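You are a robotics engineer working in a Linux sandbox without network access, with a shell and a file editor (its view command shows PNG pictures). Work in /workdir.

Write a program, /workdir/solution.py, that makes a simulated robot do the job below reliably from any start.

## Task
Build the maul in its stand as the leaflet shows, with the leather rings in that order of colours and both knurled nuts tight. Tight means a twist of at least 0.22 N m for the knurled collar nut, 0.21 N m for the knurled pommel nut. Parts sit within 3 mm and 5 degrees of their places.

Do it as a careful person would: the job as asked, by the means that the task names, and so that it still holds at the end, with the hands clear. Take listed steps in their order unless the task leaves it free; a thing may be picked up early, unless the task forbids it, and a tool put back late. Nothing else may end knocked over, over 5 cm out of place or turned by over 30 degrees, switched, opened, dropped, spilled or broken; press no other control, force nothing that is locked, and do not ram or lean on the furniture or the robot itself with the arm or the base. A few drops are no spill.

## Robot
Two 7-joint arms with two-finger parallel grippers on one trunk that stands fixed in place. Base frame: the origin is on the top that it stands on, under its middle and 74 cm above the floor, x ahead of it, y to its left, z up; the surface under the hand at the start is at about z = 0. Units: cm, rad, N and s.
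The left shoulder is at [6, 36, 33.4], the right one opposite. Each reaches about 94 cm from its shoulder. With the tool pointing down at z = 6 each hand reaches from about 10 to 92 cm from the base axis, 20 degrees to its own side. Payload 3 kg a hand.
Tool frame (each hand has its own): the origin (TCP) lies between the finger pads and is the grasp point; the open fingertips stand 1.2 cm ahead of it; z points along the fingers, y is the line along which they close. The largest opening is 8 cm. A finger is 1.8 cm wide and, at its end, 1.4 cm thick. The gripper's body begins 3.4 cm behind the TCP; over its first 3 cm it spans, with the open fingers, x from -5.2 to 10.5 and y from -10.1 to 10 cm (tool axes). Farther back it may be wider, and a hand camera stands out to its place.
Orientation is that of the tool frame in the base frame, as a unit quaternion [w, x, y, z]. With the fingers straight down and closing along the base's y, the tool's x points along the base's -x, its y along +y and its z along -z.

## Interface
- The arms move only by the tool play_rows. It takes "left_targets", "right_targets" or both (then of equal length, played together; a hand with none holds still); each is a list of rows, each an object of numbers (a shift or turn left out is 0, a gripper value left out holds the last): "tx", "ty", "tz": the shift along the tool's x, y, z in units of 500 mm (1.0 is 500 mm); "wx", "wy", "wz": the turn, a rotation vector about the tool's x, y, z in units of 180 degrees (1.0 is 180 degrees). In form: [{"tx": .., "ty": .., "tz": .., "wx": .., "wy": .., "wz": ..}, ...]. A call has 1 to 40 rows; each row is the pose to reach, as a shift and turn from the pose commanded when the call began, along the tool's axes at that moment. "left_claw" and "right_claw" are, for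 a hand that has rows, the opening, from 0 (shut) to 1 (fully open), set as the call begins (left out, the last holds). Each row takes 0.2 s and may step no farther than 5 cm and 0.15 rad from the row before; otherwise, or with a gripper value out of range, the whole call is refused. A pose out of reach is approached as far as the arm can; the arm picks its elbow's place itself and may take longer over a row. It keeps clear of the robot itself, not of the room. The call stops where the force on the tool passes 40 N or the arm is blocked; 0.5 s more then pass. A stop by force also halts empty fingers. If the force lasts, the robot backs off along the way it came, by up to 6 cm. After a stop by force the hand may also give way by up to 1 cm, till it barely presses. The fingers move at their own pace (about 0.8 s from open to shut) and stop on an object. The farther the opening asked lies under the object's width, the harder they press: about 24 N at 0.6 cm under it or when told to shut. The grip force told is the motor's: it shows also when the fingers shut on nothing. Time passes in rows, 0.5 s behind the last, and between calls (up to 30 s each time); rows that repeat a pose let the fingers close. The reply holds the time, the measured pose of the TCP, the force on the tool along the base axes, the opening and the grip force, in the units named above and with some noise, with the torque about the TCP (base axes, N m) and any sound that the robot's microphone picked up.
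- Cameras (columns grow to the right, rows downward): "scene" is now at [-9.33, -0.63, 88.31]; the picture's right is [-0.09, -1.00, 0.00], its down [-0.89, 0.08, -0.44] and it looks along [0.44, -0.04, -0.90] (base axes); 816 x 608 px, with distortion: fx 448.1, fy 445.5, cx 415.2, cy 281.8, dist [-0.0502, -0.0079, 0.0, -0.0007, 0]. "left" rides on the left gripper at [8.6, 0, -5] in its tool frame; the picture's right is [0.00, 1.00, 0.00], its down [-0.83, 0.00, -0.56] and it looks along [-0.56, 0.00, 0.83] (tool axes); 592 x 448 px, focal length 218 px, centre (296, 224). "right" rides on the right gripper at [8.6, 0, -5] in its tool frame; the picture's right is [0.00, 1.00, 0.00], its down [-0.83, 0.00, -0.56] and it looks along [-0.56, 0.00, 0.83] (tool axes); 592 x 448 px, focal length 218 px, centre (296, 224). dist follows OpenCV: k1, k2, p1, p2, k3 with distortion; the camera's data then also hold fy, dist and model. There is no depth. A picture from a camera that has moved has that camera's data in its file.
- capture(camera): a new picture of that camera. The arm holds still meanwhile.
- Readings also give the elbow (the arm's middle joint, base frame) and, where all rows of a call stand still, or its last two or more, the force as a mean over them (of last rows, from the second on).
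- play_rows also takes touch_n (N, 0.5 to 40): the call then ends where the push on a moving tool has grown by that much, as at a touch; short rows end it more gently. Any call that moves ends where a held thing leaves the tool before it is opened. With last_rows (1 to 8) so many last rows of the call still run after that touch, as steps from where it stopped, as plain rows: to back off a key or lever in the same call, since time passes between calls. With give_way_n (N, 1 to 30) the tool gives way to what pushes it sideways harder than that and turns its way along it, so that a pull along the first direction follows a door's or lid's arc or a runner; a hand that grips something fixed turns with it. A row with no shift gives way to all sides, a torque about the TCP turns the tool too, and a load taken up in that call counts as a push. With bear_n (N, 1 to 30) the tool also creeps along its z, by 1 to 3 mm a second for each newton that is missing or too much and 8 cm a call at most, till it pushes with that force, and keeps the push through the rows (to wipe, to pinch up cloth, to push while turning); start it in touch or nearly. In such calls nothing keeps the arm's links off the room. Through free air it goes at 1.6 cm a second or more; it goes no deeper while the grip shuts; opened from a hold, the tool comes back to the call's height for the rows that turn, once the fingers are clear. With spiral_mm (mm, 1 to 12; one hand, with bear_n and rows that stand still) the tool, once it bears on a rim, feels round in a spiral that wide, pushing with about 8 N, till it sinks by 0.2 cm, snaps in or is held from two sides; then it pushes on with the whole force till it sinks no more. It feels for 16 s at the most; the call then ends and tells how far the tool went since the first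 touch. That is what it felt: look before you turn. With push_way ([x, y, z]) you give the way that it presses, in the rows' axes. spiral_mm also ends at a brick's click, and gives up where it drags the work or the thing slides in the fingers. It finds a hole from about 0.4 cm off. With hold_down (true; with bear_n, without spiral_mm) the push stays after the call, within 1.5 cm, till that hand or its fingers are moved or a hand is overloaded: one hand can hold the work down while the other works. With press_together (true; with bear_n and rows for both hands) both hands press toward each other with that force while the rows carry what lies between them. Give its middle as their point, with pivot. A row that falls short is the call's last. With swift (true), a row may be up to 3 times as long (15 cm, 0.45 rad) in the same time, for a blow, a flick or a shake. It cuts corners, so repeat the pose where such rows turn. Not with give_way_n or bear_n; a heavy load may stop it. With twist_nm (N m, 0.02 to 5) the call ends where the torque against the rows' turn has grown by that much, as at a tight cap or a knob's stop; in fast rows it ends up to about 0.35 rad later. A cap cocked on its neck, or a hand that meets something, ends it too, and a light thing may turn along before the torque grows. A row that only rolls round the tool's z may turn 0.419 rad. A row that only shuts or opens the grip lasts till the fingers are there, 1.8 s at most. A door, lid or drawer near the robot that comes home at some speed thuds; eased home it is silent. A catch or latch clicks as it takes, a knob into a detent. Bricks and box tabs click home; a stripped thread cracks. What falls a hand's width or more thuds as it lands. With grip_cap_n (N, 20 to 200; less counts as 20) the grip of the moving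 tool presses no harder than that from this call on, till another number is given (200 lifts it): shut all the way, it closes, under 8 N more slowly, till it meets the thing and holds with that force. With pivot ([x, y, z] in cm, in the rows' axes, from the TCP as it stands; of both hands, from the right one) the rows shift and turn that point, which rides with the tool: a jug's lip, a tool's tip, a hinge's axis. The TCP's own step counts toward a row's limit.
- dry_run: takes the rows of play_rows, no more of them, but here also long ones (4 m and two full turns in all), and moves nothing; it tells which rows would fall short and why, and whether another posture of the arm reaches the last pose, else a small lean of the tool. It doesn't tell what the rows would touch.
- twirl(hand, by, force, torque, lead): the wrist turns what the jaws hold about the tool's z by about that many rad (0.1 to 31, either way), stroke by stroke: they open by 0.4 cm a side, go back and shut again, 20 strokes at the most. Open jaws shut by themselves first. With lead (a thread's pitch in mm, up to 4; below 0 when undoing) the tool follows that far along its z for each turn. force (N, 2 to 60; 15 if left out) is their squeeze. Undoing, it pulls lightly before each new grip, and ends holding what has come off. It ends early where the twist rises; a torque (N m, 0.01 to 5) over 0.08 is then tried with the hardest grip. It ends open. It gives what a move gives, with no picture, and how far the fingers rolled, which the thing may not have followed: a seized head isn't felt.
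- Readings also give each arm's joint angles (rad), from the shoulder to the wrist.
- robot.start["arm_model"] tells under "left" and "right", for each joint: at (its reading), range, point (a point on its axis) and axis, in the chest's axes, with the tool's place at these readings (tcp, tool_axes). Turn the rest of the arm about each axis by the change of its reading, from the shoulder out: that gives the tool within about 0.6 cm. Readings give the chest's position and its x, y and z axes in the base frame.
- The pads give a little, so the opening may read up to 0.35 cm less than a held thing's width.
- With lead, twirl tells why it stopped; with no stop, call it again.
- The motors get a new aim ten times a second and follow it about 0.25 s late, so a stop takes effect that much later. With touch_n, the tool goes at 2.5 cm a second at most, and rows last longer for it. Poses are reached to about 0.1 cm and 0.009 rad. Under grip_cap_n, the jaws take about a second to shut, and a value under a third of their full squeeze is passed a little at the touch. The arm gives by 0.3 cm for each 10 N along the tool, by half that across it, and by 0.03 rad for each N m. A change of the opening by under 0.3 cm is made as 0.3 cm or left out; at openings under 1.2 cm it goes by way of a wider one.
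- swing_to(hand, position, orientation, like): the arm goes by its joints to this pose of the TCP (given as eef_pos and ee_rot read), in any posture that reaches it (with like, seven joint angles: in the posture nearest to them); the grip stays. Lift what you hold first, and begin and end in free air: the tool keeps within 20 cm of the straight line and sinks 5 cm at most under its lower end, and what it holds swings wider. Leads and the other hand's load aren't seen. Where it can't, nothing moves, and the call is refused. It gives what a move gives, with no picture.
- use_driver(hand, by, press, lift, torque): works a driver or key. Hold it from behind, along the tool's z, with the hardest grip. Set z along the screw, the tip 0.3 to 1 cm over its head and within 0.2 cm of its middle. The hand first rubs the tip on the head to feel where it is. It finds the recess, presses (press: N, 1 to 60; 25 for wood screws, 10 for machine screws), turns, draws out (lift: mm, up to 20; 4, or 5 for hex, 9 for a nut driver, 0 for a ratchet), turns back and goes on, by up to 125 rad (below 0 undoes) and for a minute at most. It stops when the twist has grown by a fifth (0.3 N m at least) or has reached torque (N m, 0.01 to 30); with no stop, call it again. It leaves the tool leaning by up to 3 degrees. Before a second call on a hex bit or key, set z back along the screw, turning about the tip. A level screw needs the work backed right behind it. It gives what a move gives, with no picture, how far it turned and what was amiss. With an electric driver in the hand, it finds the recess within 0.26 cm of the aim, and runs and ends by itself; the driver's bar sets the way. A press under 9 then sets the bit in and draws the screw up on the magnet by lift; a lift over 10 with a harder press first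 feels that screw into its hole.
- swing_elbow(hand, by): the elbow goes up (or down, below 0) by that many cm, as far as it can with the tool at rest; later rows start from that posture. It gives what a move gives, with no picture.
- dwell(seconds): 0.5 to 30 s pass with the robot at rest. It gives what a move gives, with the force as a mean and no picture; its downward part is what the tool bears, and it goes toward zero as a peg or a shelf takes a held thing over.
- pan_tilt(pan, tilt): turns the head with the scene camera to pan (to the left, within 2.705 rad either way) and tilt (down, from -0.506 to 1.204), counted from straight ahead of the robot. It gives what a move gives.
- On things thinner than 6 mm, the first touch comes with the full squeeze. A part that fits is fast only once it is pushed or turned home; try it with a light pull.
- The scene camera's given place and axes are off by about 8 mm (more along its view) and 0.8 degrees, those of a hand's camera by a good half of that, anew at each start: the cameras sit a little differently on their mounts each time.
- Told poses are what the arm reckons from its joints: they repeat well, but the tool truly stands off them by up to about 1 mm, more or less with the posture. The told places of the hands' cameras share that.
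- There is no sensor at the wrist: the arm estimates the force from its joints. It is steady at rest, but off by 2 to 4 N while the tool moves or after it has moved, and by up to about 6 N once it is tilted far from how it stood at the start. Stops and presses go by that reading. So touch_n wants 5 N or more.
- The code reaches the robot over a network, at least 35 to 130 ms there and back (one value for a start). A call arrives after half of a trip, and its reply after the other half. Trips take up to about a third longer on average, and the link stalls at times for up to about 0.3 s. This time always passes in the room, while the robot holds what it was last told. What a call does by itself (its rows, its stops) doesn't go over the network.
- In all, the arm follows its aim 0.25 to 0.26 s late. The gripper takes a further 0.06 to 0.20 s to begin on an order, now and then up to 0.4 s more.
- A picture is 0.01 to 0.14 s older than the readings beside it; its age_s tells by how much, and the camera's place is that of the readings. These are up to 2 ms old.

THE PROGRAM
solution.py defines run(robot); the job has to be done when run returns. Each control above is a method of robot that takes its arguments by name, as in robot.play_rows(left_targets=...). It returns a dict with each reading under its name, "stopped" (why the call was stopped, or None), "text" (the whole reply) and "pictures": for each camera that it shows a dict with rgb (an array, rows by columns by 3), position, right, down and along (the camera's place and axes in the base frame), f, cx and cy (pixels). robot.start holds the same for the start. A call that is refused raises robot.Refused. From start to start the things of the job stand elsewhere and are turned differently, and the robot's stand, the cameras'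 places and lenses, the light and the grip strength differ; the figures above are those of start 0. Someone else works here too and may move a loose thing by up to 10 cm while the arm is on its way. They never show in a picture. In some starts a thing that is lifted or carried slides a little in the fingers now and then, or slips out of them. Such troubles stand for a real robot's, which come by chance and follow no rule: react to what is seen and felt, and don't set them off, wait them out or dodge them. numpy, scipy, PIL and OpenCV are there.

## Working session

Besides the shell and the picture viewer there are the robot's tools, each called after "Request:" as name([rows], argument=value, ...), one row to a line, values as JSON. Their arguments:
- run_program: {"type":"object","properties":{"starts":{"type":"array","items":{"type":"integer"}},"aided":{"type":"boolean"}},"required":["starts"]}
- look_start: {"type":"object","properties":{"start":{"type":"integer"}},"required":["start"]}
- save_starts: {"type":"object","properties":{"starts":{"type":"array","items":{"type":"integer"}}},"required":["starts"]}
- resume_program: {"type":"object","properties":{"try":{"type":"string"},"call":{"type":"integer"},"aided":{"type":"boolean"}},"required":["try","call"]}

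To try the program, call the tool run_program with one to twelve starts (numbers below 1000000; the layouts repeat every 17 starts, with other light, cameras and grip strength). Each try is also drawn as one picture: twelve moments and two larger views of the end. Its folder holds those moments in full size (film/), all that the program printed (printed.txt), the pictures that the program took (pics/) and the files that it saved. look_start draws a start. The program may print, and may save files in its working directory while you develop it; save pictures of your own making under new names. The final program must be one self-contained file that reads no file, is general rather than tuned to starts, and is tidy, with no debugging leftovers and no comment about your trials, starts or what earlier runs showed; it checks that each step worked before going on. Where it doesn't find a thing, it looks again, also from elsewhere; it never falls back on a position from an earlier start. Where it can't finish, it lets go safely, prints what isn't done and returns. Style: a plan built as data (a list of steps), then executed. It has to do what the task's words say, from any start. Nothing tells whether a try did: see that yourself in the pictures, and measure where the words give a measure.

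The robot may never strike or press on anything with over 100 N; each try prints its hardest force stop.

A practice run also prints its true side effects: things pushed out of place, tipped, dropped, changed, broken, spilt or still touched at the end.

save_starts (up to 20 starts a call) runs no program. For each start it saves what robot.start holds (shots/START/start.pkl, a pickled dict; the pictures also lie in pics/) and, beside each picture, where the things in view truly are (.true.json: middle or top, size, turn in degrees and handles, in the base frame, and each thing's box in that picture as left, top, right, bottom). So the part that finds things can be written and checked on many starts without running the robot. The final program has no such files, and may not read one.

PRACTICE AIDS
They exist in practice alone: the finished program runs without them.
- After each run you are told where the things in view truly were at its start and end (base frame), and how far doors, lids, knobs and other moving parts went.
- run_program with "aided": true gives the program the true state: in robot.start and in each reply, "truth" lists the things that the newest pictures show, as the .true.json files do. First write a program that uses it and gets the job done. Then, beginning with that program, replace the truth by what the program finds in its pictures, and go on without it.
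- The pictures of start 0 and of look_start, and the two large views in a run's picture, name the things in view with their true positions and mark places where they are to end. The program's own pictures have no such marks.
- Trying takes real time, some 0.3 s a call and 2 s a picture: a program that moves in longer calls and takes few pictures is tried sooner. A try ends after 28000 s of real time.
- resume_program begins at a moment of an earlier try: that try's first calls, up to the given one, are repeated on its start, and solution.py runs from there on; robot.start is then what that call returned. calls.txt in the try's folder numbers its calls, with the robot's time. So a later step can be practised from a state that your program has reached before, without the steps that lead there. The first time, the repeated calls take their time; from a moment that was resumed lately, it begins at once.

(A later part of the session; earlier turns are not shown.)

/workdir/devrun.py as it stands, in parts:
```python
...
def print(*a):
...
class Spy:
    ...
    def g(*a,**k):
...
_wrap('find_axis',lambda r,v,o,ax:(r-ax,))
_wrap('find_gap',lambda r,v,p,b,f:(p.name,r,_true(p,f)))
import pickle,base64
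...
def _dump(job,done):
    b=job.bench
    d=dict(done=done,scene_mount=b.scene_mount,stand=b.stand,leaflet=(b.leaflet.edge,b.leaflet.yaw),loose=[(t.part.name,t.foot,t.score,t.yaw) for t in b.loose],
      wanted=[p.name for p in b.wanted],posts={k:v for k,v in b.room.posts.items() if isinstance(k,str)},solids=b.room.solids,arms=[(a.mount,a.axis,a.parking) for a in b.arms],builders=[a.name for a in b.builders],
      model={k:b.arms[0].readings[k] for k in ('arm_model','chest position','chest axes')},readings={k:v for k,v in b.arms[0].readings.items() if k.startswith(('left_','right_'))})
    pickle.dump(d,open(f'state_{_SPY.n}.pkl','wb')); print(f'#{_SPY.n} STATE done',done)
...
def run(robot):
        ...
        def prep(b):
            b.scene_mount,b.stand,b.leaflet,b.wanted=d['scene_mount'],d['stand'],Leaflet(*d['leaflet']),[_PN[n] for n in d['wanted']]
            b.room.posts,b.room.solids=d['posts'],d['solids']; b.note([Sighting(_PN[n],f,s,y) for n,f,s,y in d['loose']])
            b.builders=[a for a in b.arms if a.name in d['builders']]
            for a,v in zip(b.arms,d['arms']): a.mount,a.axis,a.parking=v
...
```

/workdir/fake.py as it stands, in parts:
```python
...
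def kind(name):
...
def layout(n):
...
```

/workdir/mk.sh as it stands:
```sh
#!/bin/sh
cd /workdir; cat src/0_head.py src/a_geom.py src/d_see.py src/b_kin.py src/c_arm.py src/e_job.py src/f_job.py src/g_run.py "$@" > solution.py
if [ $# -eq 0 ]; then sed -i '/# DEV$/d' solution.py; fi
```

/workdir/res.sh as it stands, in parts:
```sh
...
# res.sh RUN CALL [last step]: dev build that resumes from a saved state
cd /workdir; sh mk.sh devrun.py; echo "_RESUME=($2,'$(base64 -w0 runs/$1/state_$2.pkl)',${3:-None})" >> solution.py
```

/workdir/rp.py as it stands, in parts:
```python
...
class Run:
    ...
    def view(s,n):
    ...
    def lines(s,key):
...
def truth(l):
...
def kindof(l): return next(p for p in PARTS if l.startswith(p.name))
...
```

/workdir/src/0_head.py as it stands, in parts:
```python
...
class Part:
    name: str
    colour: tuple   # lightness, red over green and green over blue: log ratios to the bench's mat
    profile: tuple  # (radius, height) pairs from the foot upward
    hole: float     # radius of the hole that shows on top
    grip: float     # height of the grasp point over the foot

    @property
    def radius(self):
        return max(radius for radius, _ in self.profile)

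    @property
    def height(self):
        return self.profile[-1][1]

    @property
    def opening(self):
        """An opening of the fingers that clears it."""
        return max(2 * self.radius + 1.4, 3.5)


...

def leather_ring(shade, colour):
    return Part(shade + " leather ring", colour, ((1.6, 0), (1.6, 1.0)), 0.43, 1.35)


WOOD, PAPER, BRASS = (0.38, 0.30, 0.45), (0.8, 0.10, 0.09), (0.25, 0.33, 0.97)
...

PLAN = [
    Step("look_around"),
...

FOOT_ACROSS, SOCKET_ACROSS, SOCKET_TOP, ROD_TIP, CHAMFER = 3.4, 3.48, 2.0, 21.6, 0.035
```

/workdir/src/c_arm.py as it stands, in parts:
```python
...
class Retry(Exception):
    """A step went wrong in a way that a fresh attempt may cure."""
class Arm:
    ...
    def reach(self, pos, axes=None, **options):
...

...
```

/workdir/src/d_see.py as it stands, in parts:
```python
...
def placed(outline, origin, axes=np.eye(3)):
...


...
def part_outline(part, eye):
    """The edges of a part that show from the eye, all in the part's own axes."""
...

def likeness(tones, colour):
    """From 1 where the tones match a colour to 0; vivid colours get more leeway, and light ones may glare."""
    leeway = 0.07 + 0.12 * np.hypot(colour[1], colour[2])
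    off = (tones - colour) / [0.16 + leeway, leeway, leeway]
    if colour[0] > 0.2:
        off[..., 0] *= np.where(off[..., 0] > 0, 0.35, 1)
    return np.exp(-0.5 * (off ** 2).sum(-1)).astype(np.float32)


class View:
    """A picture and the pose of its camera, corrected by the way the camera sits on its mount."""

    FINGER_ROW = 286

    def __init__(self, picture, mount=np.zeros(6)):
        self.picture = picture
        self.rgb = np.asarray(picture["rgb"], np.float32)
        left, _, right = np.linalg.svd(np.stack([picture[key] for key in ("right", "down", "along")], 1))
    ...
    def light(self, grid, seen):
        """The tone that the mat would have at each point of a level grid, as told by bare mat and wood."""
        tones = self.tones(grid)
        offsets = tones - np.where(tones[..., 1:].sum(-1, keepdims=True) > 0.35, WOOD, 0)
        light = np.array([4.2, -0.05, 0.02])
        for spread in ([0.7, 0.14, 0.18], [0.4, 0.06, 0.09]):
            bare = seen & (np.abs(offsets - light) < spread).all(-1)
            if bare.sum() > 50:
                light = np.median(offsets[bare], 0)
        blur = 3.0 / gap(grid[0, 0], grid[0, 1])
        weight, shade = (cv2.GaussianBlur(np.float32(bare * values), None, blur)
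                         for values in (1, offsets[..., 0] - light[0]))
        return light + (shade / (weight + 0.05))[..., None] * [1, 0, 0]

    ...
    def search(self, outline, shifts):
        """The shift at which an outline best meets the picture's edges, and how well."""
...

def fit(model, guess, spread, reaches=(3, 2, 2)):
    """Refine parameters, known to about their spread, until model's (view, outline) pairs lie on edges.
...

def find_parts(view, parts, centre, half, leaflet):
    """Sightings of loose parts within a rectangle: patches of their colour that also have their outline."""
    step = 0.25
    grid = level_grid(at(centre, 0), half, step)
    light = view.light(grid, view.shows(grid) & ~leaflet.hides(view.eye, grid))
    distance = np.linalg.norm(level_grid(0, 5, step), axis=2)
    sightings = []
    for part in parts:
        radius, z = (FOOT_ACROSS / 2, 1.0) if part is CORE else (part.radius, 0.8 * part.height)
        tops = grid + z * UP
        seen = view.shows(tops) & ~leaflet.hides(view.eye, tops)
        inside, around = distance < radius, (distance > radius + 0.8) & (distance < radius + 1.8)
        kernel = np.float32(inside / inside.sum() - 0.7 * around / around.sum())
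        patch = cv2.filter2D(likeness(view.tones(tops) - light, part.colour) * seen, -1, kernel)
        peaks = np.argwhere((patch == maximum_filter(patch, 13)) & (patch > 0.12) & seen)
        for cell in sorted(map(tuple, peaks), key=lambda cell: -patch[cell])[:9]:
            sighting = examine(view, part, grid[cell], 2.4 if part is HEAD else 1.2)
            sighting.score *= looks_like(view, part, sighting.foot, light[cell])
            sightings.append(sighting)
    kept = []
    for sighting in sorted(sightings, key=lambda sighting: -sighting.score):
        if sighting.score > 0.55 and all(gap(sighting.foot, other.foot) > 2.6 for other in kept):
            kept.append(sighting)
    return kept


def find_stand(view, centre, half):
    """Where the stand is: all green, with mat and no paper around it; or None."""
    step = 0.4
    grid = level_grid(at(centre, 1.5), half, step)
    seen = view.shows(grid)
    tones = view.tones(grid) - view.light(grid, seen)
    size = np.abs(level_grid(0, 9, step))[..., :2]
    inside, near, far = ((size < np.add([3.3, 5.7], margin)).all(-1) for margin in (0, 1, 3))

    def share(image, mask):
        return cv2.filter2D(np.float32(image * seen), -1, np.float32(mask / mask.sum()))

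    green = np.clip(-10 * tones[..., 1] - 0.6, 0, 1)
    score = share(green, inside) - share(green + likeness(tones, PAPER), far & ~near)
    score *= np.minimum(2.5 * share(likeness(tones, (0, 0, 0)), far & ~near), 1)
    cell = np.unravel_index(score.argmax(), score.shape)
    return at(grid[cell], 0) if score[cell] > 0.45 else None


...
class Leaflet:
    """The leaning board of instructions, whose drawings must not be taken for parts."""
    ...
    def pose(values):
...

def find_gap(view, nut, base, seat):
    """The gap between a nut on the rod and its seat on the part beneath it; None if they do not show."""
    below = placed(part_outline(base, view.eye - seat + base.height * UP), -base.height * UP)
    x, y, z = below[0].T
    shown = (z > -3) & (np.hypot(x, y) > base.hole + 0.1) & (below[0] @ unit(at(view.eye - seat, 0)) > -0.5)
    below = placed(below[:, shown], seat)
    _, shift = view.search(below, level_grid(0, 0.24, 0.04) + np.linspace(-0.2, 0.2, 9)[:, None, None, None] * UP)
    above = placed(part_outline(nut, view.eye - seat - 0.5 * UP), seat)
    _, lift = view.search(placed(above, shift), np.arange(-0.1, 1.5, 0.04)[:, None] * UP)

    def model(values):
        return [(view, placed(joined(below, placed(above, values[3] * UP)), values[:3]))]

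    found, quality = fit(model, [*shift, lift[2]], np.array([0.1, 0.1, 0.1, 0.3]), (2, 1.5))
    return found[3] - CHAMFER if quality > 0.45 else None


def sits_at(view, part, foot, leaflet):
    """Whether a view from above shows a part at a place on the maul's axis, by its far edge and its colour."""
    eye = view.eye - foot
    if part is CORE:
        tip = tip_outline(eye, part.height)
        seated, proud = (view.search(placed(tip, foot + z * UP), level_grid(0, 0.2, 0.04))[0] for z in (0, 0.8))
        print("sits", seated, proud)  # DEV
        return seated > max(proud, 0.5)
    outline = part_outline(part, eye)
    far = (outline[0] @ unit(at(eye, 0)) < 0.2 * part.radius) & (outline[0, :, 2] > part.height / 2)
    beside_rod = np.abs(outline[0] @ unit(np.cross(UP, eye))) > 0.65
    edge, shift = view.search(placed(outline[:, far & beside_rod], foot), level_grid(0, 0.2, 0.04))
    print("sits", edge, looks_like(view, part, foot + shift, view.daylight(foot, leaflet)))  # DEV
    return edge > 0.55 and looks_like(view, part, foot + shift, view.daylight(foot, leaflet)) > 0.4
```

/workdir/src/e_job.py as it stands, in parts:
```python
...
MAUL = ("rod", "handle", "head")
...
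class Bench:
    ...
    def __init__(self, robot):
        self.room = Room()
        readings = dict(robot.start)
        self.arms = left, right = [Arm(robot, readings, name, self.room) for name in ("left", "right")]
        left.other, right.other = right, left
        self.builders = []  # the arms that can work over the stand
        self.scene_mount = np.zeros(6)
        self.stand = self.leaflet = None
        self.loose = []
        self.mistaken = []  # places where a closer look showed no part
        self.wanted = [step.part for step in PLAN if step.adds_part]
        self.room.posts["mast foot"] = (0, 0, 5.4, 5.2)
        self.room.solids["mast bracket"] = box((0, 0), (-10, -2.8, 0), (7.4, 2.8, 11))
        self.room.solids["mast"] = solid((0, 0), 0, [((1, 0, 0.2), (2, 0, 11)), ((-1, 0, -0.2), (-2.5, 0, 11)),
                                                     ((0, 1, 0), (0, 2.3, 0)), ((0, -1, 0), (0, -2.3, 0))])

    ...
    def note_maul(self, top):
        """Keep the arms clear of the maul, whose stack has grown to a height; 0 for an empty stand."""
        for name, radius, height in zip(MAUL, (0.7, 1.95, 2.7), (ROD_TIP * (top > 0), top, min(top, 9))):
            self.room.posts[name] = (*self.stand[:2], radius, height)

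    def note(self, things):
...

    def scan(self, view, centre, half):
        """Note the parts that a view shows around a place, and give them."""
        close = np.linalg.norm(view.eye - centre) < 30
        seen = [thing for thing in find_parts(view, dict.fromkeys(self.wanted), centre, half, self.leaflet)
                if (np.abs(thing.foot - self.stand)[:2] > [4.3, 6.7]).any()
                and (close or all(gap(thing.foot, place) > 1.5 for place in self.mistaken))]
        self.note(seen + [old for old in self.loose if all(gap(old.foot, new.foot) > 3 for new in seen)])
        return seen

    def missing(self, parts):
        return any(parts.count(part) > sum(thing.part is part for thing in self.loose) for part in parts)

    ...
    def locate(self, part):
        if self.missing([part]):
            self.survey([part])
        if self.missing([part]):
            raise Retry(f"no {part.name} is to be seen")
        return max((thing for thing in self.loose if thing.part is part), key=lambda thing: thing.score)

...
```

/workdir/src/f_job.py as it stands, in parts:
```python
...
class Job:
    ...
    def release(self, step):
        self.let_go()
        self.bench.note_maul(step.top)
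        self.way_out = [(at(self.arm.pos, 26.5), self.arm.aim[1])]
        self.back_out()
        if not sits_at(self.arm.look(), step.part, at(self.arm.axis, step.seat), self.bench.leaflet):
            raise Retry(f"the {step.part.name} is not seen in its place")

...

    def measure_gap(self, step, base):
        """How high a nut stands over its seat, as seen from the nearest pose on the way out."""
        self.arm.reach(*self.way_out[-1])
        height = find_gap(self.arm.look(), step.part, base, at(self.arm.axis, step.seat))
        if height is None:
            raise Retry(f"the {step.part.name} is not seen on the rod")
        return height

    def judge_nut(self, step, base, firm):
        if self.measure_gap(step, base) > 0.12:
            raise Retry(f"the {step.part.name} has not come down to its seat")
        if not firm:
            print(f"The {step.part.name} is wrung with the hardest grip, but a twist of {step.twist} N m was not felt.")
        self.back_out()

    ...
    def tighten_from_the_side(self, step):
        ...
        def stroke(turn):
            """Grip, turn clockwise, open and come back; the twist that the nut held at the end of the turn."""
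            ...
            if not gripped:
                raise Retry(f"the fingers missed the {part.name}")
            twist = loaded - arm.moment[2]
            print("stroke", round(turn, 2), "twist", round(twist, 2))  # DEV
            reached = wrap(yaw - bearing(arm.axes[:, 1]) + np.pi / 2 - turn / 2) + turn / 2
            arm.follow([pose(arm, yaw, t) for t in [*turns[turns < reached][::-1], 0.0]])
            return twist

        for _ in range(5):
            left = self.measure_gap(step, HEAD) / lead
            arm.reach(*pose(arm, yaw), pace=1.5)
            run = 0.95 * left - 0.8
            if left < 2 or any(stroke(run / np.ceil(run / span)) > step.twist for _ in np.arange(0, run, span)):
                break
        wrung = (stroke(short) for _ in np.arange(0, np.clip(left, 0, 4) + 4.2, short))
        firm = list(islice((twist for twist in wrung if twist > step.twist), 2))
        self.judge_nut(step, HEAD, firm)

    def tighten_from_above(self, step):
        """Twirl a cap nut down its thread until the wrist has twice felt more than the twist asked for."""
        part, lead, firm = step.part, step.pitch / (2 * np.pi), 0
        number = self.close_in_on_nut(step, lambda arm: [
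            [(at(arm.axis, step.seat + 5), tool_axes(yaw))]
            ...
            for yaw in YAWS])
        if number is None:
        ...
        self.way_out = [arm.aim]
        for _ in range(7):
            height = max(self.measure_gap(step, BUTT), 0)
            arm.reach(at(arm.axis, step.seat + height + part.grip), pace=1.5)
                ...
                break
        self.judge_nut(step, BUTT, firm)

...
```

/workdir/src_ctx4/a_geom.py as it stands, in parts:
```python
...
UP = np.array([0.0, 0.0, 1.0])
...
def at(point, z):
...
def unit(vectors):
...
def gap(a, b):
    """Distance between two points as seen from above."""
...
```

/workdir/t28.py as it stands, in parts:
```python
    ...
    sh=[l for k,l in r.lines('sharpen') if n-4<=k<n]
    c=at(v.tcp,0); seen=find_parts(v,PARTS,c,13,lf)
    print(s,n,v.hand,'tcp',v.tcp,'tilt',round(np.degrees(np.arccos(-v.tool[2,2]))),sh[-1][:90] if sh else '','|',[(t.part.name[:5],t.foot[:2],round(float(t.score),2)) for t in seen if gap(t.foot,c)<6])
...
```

View /workdir/v/a.png

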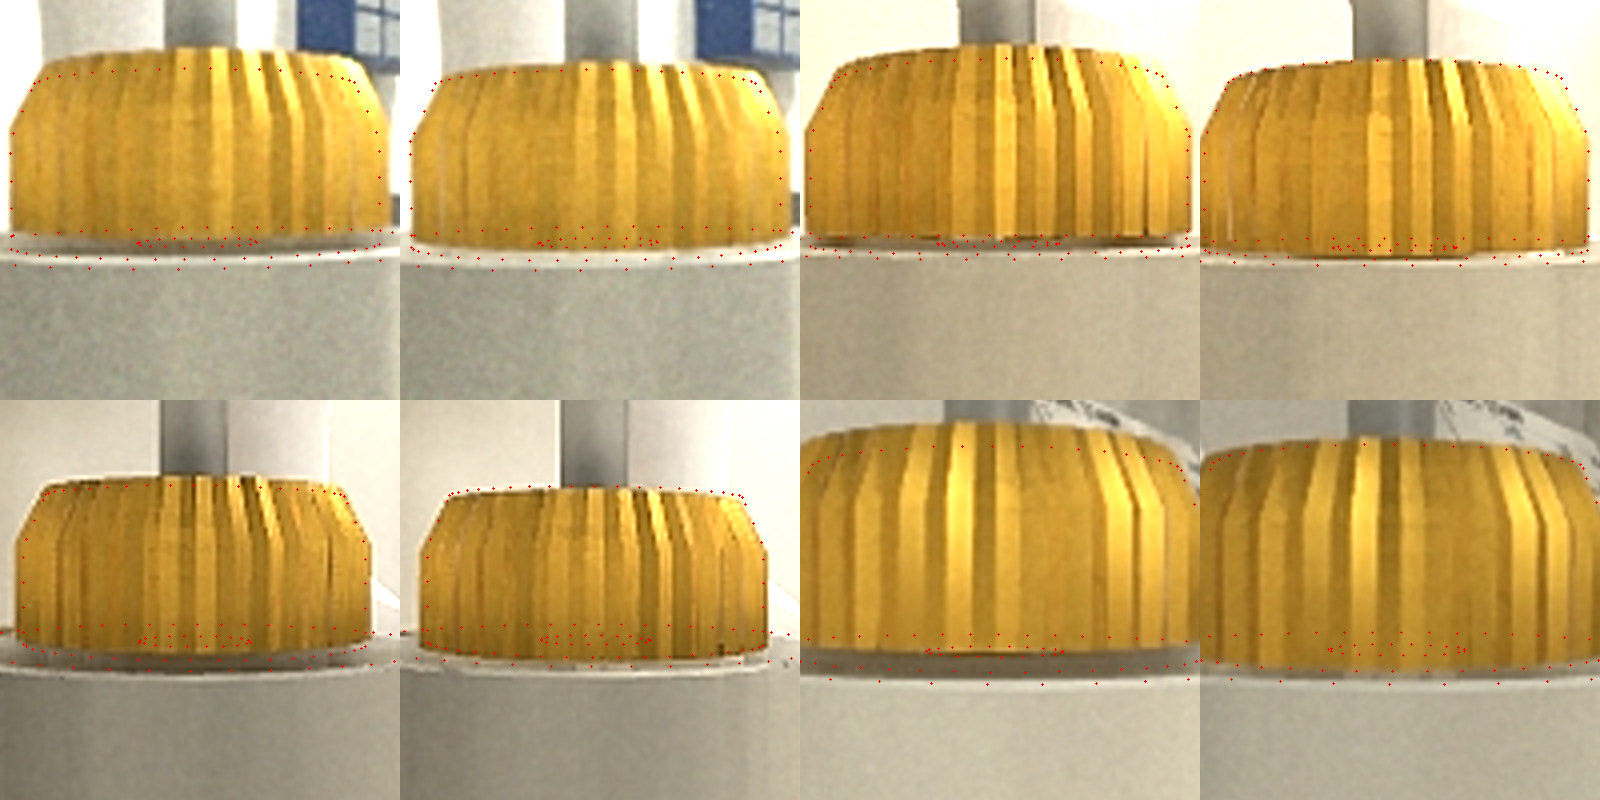

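```bash
cd /workdir && python3 - <<'E'
import re
def sub(f,a,b):
    s=open(f).read(); assert s.count(a)==1,(f,a,s.count(a)); open(f,'w').write(s.replace(a,b))
def between(f,a,b,new):
    s=open(f).read(); i=s.index(a); j=s.index(b,i); open(f,'w').write(s[:i]+new+s[j:])
H='src/0_head.py'; D='src/d_see.py'; J='src/f_job.py'; B='src/e_job.py'
sub(H,"    colour: tuple   # lightness, red over green and green over blue: log ratios to the bench's mat","    colour: tuple")
between(H,'def leather_ring','PLAN = [','''def leather_ring(shade, *colour):
    return Part(shade + " leather ring", colour, ((1.6, 0), (1.6, 1.0)), 0.43, 1.35)


# A tone is lightness, red over green and green over blue, as log ratios to the bench's mat.
# A colour is a pair of tones: plain, and with the light glancing off it.
MAT = (0, 0, 0), (0.05, 0, 0)
PAPER = (0.8, 0.10, 0.09), (1.2, 0.10, 0.09)
BRASS = (0.25, 0.33, 0.98), (0.85, 0.22, 0.80)
WOOD_TONE = 0.38, 0.30, 0.45

CORE = Part("core", ((0.4, 0.08, 0.07), (1.05, 0.06, 0.05)),
            ((0.55, 1.0), (0.55, 8.6), (0.385, 8.6), (0.385, 20.4)), 0.0, 18.8)
WASHER = Part("brass washer", BRASS, ((2.4, 0), (2.4, 0.8)), 0.62, 1.35)
HEAD = Part("nylon head", ((0.75, 0.10, 0.10), (1.1, 0.08, 0.07)), ((2.6, 0), (2.6, 6.0)), 0.62, 5.2)
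COLLAR = Part("collar nut", BRASS, ((1.88, 0), (1.88, 1.05), (1.65, 1.6)), 0.62, 1.35)
BLACK = leather_ring("black", (-0.66, 0.11, 0.09), (-0.25, 0.08, 0.04))
CREAM = leather_ring("cream", (0.55, 0.17, 0.28), (0.72, 0.15, 0.22))
BROWN = leather_ring("brown", (-0.23, 0.55, 0.46), (0.08, 0.39, 0.22))
RED = leather_ring("red", (-0.32, 1.04, 0.13), (0.06, 0.66, 0.05))
BUTT = Part("butt plate", ((0.7, 0.08, 0.05), (1.05, 0.07, 0.03)), ((1.7, 0), (1.7, 0.8)), 0.43, 1.35)
POMMEL = Part("pommel nut", BRASS,
              ((1.4, 0), (1.4, 1.6), (1.35, 1.77), (1.21, 1.91), (1.01, 2.02), (0.3, 2.2)), 0.0, 1.5)

''')
sub(H,'ROD_TIP, CHAMFER = 3.4, 3.48, 2.0, 21.6, 0.035','ROD_TIP = 3.4, 3.48, 2.0, 21.6')
between(D,'def likeness','class View','''def likeness(tones, colour):
    """From 1 where the tones match a colour to 0; vivid colours get more leeway."""
    plain, glancing = np.array(colour)
    leeway = 0.07 + 0.12 * np.hypot(plain[1], plain[2]) + np.array([0.16, 0, 0])
    off, sheen = (tones - plain) / leeway, (glancing - plain) / leeway
    off -= np.clip(off @ sheen / (sheen @ sheen), 0, 1)[..., None] * sheen
    return np.exp(-0.5 * (off ** 2).sum(-1)).astype(np.float32)


''')
sub(D,'> 0.35, WOOD, 0)','> 0.35, WOOD_TONE, 0)')
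sub(D,'likeness(tones, (0, 0, 0))','likeness(tones, MAT)')
sub(D,'def find_parts(view, parts, centre, half, leaflet):','def find_parts(view, parts, centre, half, leaflet, least):')
sub(D,'sighting.score > 0.55 and','sighting.score > least and')
between(D,'def find_gap','def sits_at','''def find_gap(view, nut, seat):
    """How high a nut on the rod stands over its seat; None if it does not show."""
    outline = placed(part_outline(nut, view.eye - seat - 0.5 * UP), seat)
    aside = np.linspace(-0.2, 0.2, 9)[:, None, None] * unit(np.cross(UP, view.eye - seat))
    _, shift = view.search(outline, aside + np.arange(-0.3, 1.5, 0.04)[:, None] * UP)
    found, quality = fit(lambda values: [(view, placed(outline, values))], shift, np.array([0.01, 0.01, 0.3]), (2, 1.5))
    return found[2] if quality > 0.4 else None


''')
sub(J,'def measure_gap(self, step, base):','def measure_gap(self, step):')
sub(J,'step.part, base, at(self.arm.axis','step.part, at(self.arm.axis')
sub(J,'''    def judge_nut(self, step, base, firm):
        if self.measure_gap(step, base) > 0.12:''','''    def judge_nut(self, step, firm):
        if self.measure_gap(step) > 0.25:''')
between(J,'        for _ in range(5):\n            left','    def tighten_from_above','''        for _ in range(5):
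            left = self.measure_gap(step) / lead
            arm.reach(*pose(arm, yaw), pace=1.5)
            strokes = int(np.ceil((left - 3) / span))
            if left < 5.5 or any(stroke((left - 3) / strokes) > step.twist + 0.1 for _ in range(strokes)):
                break
        wrung = (stroke(short) for _ in range(36))
        self.judge_nut(step, list(islice((twist for twist in wrung if twist > step.twist), 2)))

''')
sub(J,'for _ in range(7):\n            height = max(self.measure_gap(step, BUTT), 0)','for _ in range(9):\n            height = max(self.measure_gap(step), 0)')
sub(J,'self.judge_nut(step, BUTT, firm)','self.judge_nut(step, firm)')
between(B,'    def scan(','    def missing','''    def is_behind_maul(self, eye, thing):
        ray = np.linspace(thing.foot + thing.part.height * UP, eye, 200)
        return ((np.hypot(*(ray - self.stand).T[:2]) < 1.2) & (ray[:, 2] < self.stack_top + 0.5)).any()

    def scan(self, view, centre, half):
        """Note the parts that a view shows around a place, and give them."""
        close = np.linalg.norm(view.eye - centre) < 30
        seen = find_parts(view, dict.fromkeys(self.wanted), centre, half, self.leaflet, 0.48 if close else 0.55)
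        seen = [thing for thing in seen
                if (np.abs(thing.foot - self.stand)[:2] > [4.3, 6.7]).any() and not self.is_behind_maul(view.eye, thing)
                and (close or all(gap(thing.foot, place) > 1.5 for place in self.mistaken))]
        self.note(seen + [old for old in self.loose if all(gap(old.foot, new.foot) > 3 for new in seen)])
        return seen

''')
sub(B,'''            raise Retry(f"no {part.name} is to be seen")''','''            self.mistaken.clear()
            raise Retry(f"no {part.name} is to be seen")''')
sub(B,'''        for name, radius, height in zip(MAUL''','''        self.stack_top = top
        for name, radius, height in zip(MAUL''')
sub(B,'''        self.loose = []
''','''        self.stack_top = 0.0
        self.loose = []
''')
sub('devrun.py',"lambda r,v,p,b,f:(p.name,r,","lambda r,v,p,f:(p.name,r if r is None else round(r,2),")
sub('devrun.py',"builders=[a.name for a in b.builders],","builders=[a.name for a in b.builders],top=b.stack_top,")
sub('devrun.py',"            b.builders=","            b.stack_top=d.get('top',0); b.builders=")
E
cat > t32.py <<'E'
from rp import *
import sys
S=(51,53,54,55,56,60,61,62,63,65,66,67)[int(sys.argv[1])::2]
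for s in S:
    r=Run(f'043_start{s}'); lf=Leaflet(*r.state['leaflet'])
    print(s,'gaps',[(round(find_gap(v:=r.view(n),kindof(l),at(v.axis,9 if l[0]=='c' else 20.4)) or -9,2).item(),round(truth(l)[3][0]-(9 if l[0]=='c' else 20.4),1)) for n,l in r.lines('find_gap')])
    # ghosts and recall in the pick views
    T=[(kind(t['name']),np.array(t['centre'])) for k in (s%17+17,) for t in [dict(name=g.part.name,centre=g.foot) for g in layout(s%17)[0]]] if 0 else None
E
sed -i '1a exec(open("/workdir/fake.py").read().split("def layout")[0].split("class Fake")[0].replace("for f in (","for f in () and ("))' t32.py; python3 t32.py 0; python3 t32.py 1; sed -i 's/find_parts(v,PARTS,c,13,lf)/find_parts(v,PARTS,c,13 if v.tcp[2]>8 else 6,lf,.48)/; s/,sh\[-1\]\[:90\] if sh else .., *.|.//' t28.py; python3 t28.py | cut -c1-200 | sed 's/array//g'
```

```text
51 gaps [(1.09, 1.1), (0.17, 0.1), (0.07, 0.0), (0.76, 0.7), (0.36, 0.4), (0.09, 0.1), (0.04, 0.0), (-0.06, 0.0), (-0.08, 0.0), (-0.01, 0.0)]
54 gaps [(1.07, 1.0), (0.14, 0.1), (0.08, 0.0), (0.02, 0.0)]
56 gaps [(1.09, 1.0), (0.03, 0.1), (-0.0, 0.0)]
61 gaps []
63 gaps [(1.04, 1.1), (-0.0, 0.0)]
66 gaps [(1.03, 1.0), (0.04, 0.1), (-0.0, 0.0), (-0.05, 0.0)]
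53 gaps []
55 gaps [(1.1, 1.0), (0.13, 0.1), (0.04, 0.0), (0.77, 0.7), (0.46, 0.4), (0.21, 0.1), (-0.23, -0.1), (-0.1, -0.1)]
60 gaps [(1.1, 1.0), (0.12, 0.1), (0.06, 0.0), (0.03, 0.0), (0.68, 0.7), (0.44, 0.4), (0.11, 0.1), (0.03, 0.0), (0.01, -0.1)]
62 gaps [(1.02, 1.0), (0.07, 0.1), (-0.04, 0.0)]
65 gaps []
67 gaps [(1.08, 1.0), (0.14, 0.1), (0.02, 0.0)]
51 77 R tcp [43.54 10.3   6.12] tilt 1 [('pomme', ([45.73, 15.48]), 0.63)]
51 287 L tcp [ 14.81 -12.63  14.84] tilt 1 [('black', ([ 14.86, -12.73]), 0.78)]
51 359 L tcp [ 34.96 -11.61   5.84] tilt 1 [('brown', ([ 34.99, -11.64]), 0.67)]
54 73 L tcp [42.26  2.89  5.84] tilt 1 [('black', ([42.29,  2.81]), 0.71)]
54 391 L tcp [12.19 -8.79  5.81] tilt 1 [('red l', ([12.14, -8.76]), 0.76)]
55 513 L tcp [ 17.57 -16.76   5.9 ] tilt 1 []
60 452 L tcp [ 35.9  -12.69   5.8 ] tilt 1 []
62 592 L tcp [27.34 -8.96  5.85] tilt 1 [('black', ([27.36, -8.88]), 0.75)]
63 345 L tcp [38.69 -6.42  5.82] tilt 1 [('black', ([38.6 , -6.49]), 0.65)]
63 545 R tcp [38.48 -6.5  14.96] tilt 1 [('black', ([38.48, -6.45]), 0.78)]
65 181 R tcp [36.8  29.51 15.02] tilt 1 [('colla', ([36.85, 29.47]), 0.73)]
66 365 R tcp [17.71  5.58  6.03] tilt 1 [('brown', ([17.84,  5.71]), 0.76)]
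66 473 L tcp [45.48 10.73 14.84] tilt 1 []
67 154 L tcp [35.12 70.28  5.81] tilt 1 [('brass', ([37.15, 75.85]), 0.77)]
67 446 L tcp [41.9  16.97  5.83] tilt 1 [('brown', ([41.82, 17.04]), 0.72)]
67 544 R tcp [30.38 28.34  5.96] tilt 1 [('brown', ([30.16, 28.54]), 0.75)]
```

```bash
cd /workdir; ls; wc -l src/*; cat mk.sh res.sh; cat src/0_head.py src/a_geom.py
```

```text
allp.pkl
dev.py
devlib.py
devrun.py
fake.py
lib0.py
lib1.py
m.py
m1.npy
mk.sh
pics
proto.py
r1.py
r2.py
r3.py
res.sh
rp.py
runs
shots
solution.py
src
src_ctx4
start0
t1.py
t10.py
t11.py
t12.py
t13.py
t14.py
t15.py
t16.py
t17.py
t18.py
t19.py
t2.py
t20.py
t21.py
t22.py
t23.py
t24.py
t25.py
t26.py
t27.py
t28.py
t29.py
t3.py
t30.py
t31.py
t32.py
t4.py
t5.py
t6.py
t7.py
t8.py
t9.py
tmpview.py
v
vis.py
x1.py
  106 src/0_head.py
   54 src/a_geom.py
  134 src/b_kin.py
  222 src/c_arm.py
  397 src/d_see.py
  244 src/e_job.py
  344 src/f_job.py
    7 src/g_run.py
 1508 total
#!/bin/sh
cd /workdir; cat src/0_head.py src/a_geom.py src/d_see.py src/b_kin.py src/c_arm.py src/e_job.py src/f_job.py src/g_run.py "$@" > solution.py
if [ $# -eq 0 ]; then sed -i '/# DEV$/d' solution.py; fi
#!/bin/sh
# res.sh RUN CALL [last step]: dev build that resumes from a saved state
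cd /workdir; sh mk.sh devrun.py; echo "_RESUME=($2,'$(base64 -w0 runs/$1/state_$2.pkl)',${3:-None})" >> solution.py
"""Builds the stacked leather maul in its stand. Lengths are in cm, angles in rad."""

from dataclasses import dataclass
from itertools import dropwhile, islice

import cv2
import numpy as np
from scipy.ndimage import maximum_filter
from scipy.optimize import least_squares
from scipy.sparse.csgraph import dijkstra
from scipy.spatial.transform import Rotation

# ---------------------------------------------------------------- the parts and the plan


@dataclass(frozen=True)
class Part:
    name: str
    colour: tuple
    profile: tuple  # (radius, height) pairs from the foot upward
    hole: float     # radius of the hole that shows on top
    grip: float     # height of the grasp point over the foot

    @property
    def radius(self):
        return max(radius for radius, _ in self.profile)

    @property
    def height(self):
        return self.profile[-1][1]

    @property
    def opening(self):
        """An opening of the fingers that clears it."""
        return max(2 * self.radius + 1.4, 3.5)


@dataclass(frozen=True)
class Step:
    action: str
    part: Part = None
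    seat: float = 0.0   # height at which the part's foot is to end
    twist: float = 0.0  # N m that count as tight
    pitch: float = 0.0

    @property
    def adds_part(self):
        return self.action in ("insert", "thread")

    @property
    def top(self):
        """How high the stack on the rod reaches after it."""
        return self.seat + (1.0 if self.part is CORE else self.part.height)

    def __str__(self):
        return self.action.replace("_", " ") + (f" ({self.part.name})" if self.part else "")


def leather_ring(shade, *colour):
    return Part(shade + " leather ring", colour, ((1.6, 0), (1.6, 1.0)), 0.43, 1.35)


# A tone is lightness, red over green and green over blue, as log ratios to the bench's mat.
# A colour is a pair of tones: plain, and with the light glancing off it.
MAT = (0, 0, 0), (0.05, 0, 0)
PAPER = (0.8, 0.10, 0.09), (1.2, 0.10, 0.09)
BRASS = (0.25, 0.33, 0.98), (0.85, 0.22, 0.80)
WOOD_TONE = 0.38, 0.30, 0.45

CORE = Part("core", ((0.4, 0.08, 0.07), (1.05, 0.06, 0.05)),
            ((0.55, 1.0), (0.55, 8.6), (0.385, 8.6), (0.385, 20.4)), 0.0, 18.8)
WASHER = Part("brass washer", BRASS, ((2.4, 0), (2.4, 0.8)), 0.62, 1.35)
HEAD = Part("nylon head", ((0.75, 0.10, 0.10), (1.1, 0.08, 0.07)), ((2.6, 0), (2.6, 6.0)), 0.62, 5.2)
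COLLAR = Part("collar nut", BRASS, ((1.88, 0), (1.88, 1.05), (1.65, 1.6)), 0.62, 1.35)
BLACK = leather_ring("black", (-0.66, 0.11, 0.09), (-0.25, 0.08, 0.04))
CREAM = leather_ring("cream", (0.55, 0.17, 0.28), (0.72, 0.15, 0.22))
BROWN = leather_ring("brown", (-0.23, 0.55, 0.46), (0.08, 0.39, 0.22))
RED = leather_ring("red", (-0.32, 1.04, 0.13), (0.06, 0.66, 0.05))
BUTT = Part("butt plate", ((0.7, 0.08, 0.05), (1.05, 0.07, 0.03)), ((1.7, 0), (1.7, 0.8)), 0.43, 1.35)
POMMEL = Part("pommel nut", BRASS,
              ((1.4, 0), (1.4, 1.6), (1.35, 1.77), (1.21, 1.91), (1.01, 2.02), (0.3, 2.2)), 0.0, 1.5)

PLAN = [
    Step("look_around"),
    Step("make_room"),
    Step("insert", CORE, 1.2),
    Step("thread", WASHER, 2.2),
    Step("thread", HEAD, 3.0),
    Step("thread", COLLAR, 10.05),
    Step("tighten_from_the_side", COLLAR, 9.0, twist=0.22, pitch=0.175),
    Step("thread", BLACK, 10.6),
    Step("thread", CREAM, 11.6),
    Step("thread", BROWN, 12.6),
    Step("thread", BROWN, 13.6),
    Step("thread", RED, 14.6),
    Step("thread", BROWN, 15.6),
    Step("thread", BROWN, 16.6),
    Step("thread", CREAM, 17.6),
    Step("thread", BLACK, 18.6),
    Step("thread", BUTT, 19.6),
    Step("thread", POMMEL, 21.05),
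    Step("tighten_from_above", POMMEL, 20.4, twist=0.21, pitch=0.125),
]

FOOT_ACROSS, SOCKET_ACROSS, SOCKET_TOP, ROD_TIP = 3.4, 3.48, 2.0, 21.6

# ---------------------------------------------------------------- geometry

UP = np.array([0.0, 0.0, 1.0])
TOOL_DOWN = np.diag([-1.0, 1.0, -1.0])


def rot(vector):
    return Rotation.from_rotvec(vector).as_matrix()


def rotvec(matrix):
    return Rotation.from_matrix(matrix).as_rotvec()


def tool_axes(yaw, tilt=0.0):
    """Fingers down with the camera looking along yaw; tilt swings the fingers that way."""
    return rot([0, 0, yaw]) @ rot([0, -tilt, 0]) @ TOOL_DOWN


def heading(angle):
    return np.array([np.cos(angle), np.sin(angle), 0.0])


def bearing(vector):
    return float(np.arctan2(vector[1], vector[0]))


def wrap(angle, period=2 * np.pi):
    return (angle + period / 2) % period - period / 2


def at(point, z):
    return np.array([point[0], point[1], z], float)


def unit(vectors):
    return vectors / np.maximum(np.linalg.norm(vectors, axis=-1, keepdims=True), 1e-9)


def gap(a, b):
    """Distance between two points as seen from above."""
    return float(np.hypot(a[0] - b[0], a[1] - b[1]))


def spokes(count):
    angles = np.arange(count) * 2 * np.pi / count
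    return np.stack([np.cos(angles), np.sin(angles), np.zeros(count)], 1)


def level_grid(centre, half, step):
    """Points on a level rectangle around a centre, as rows along x and columns along y."""
    x, y = (step * np.arange(-round(h / step), round(h / step) + 1) for h in np.broadcast_to(half, 2))
    return np.stack(np.meshgrid(x, y, [0.0], indexing="ij"), -1)[:, :, 0] + centre
```

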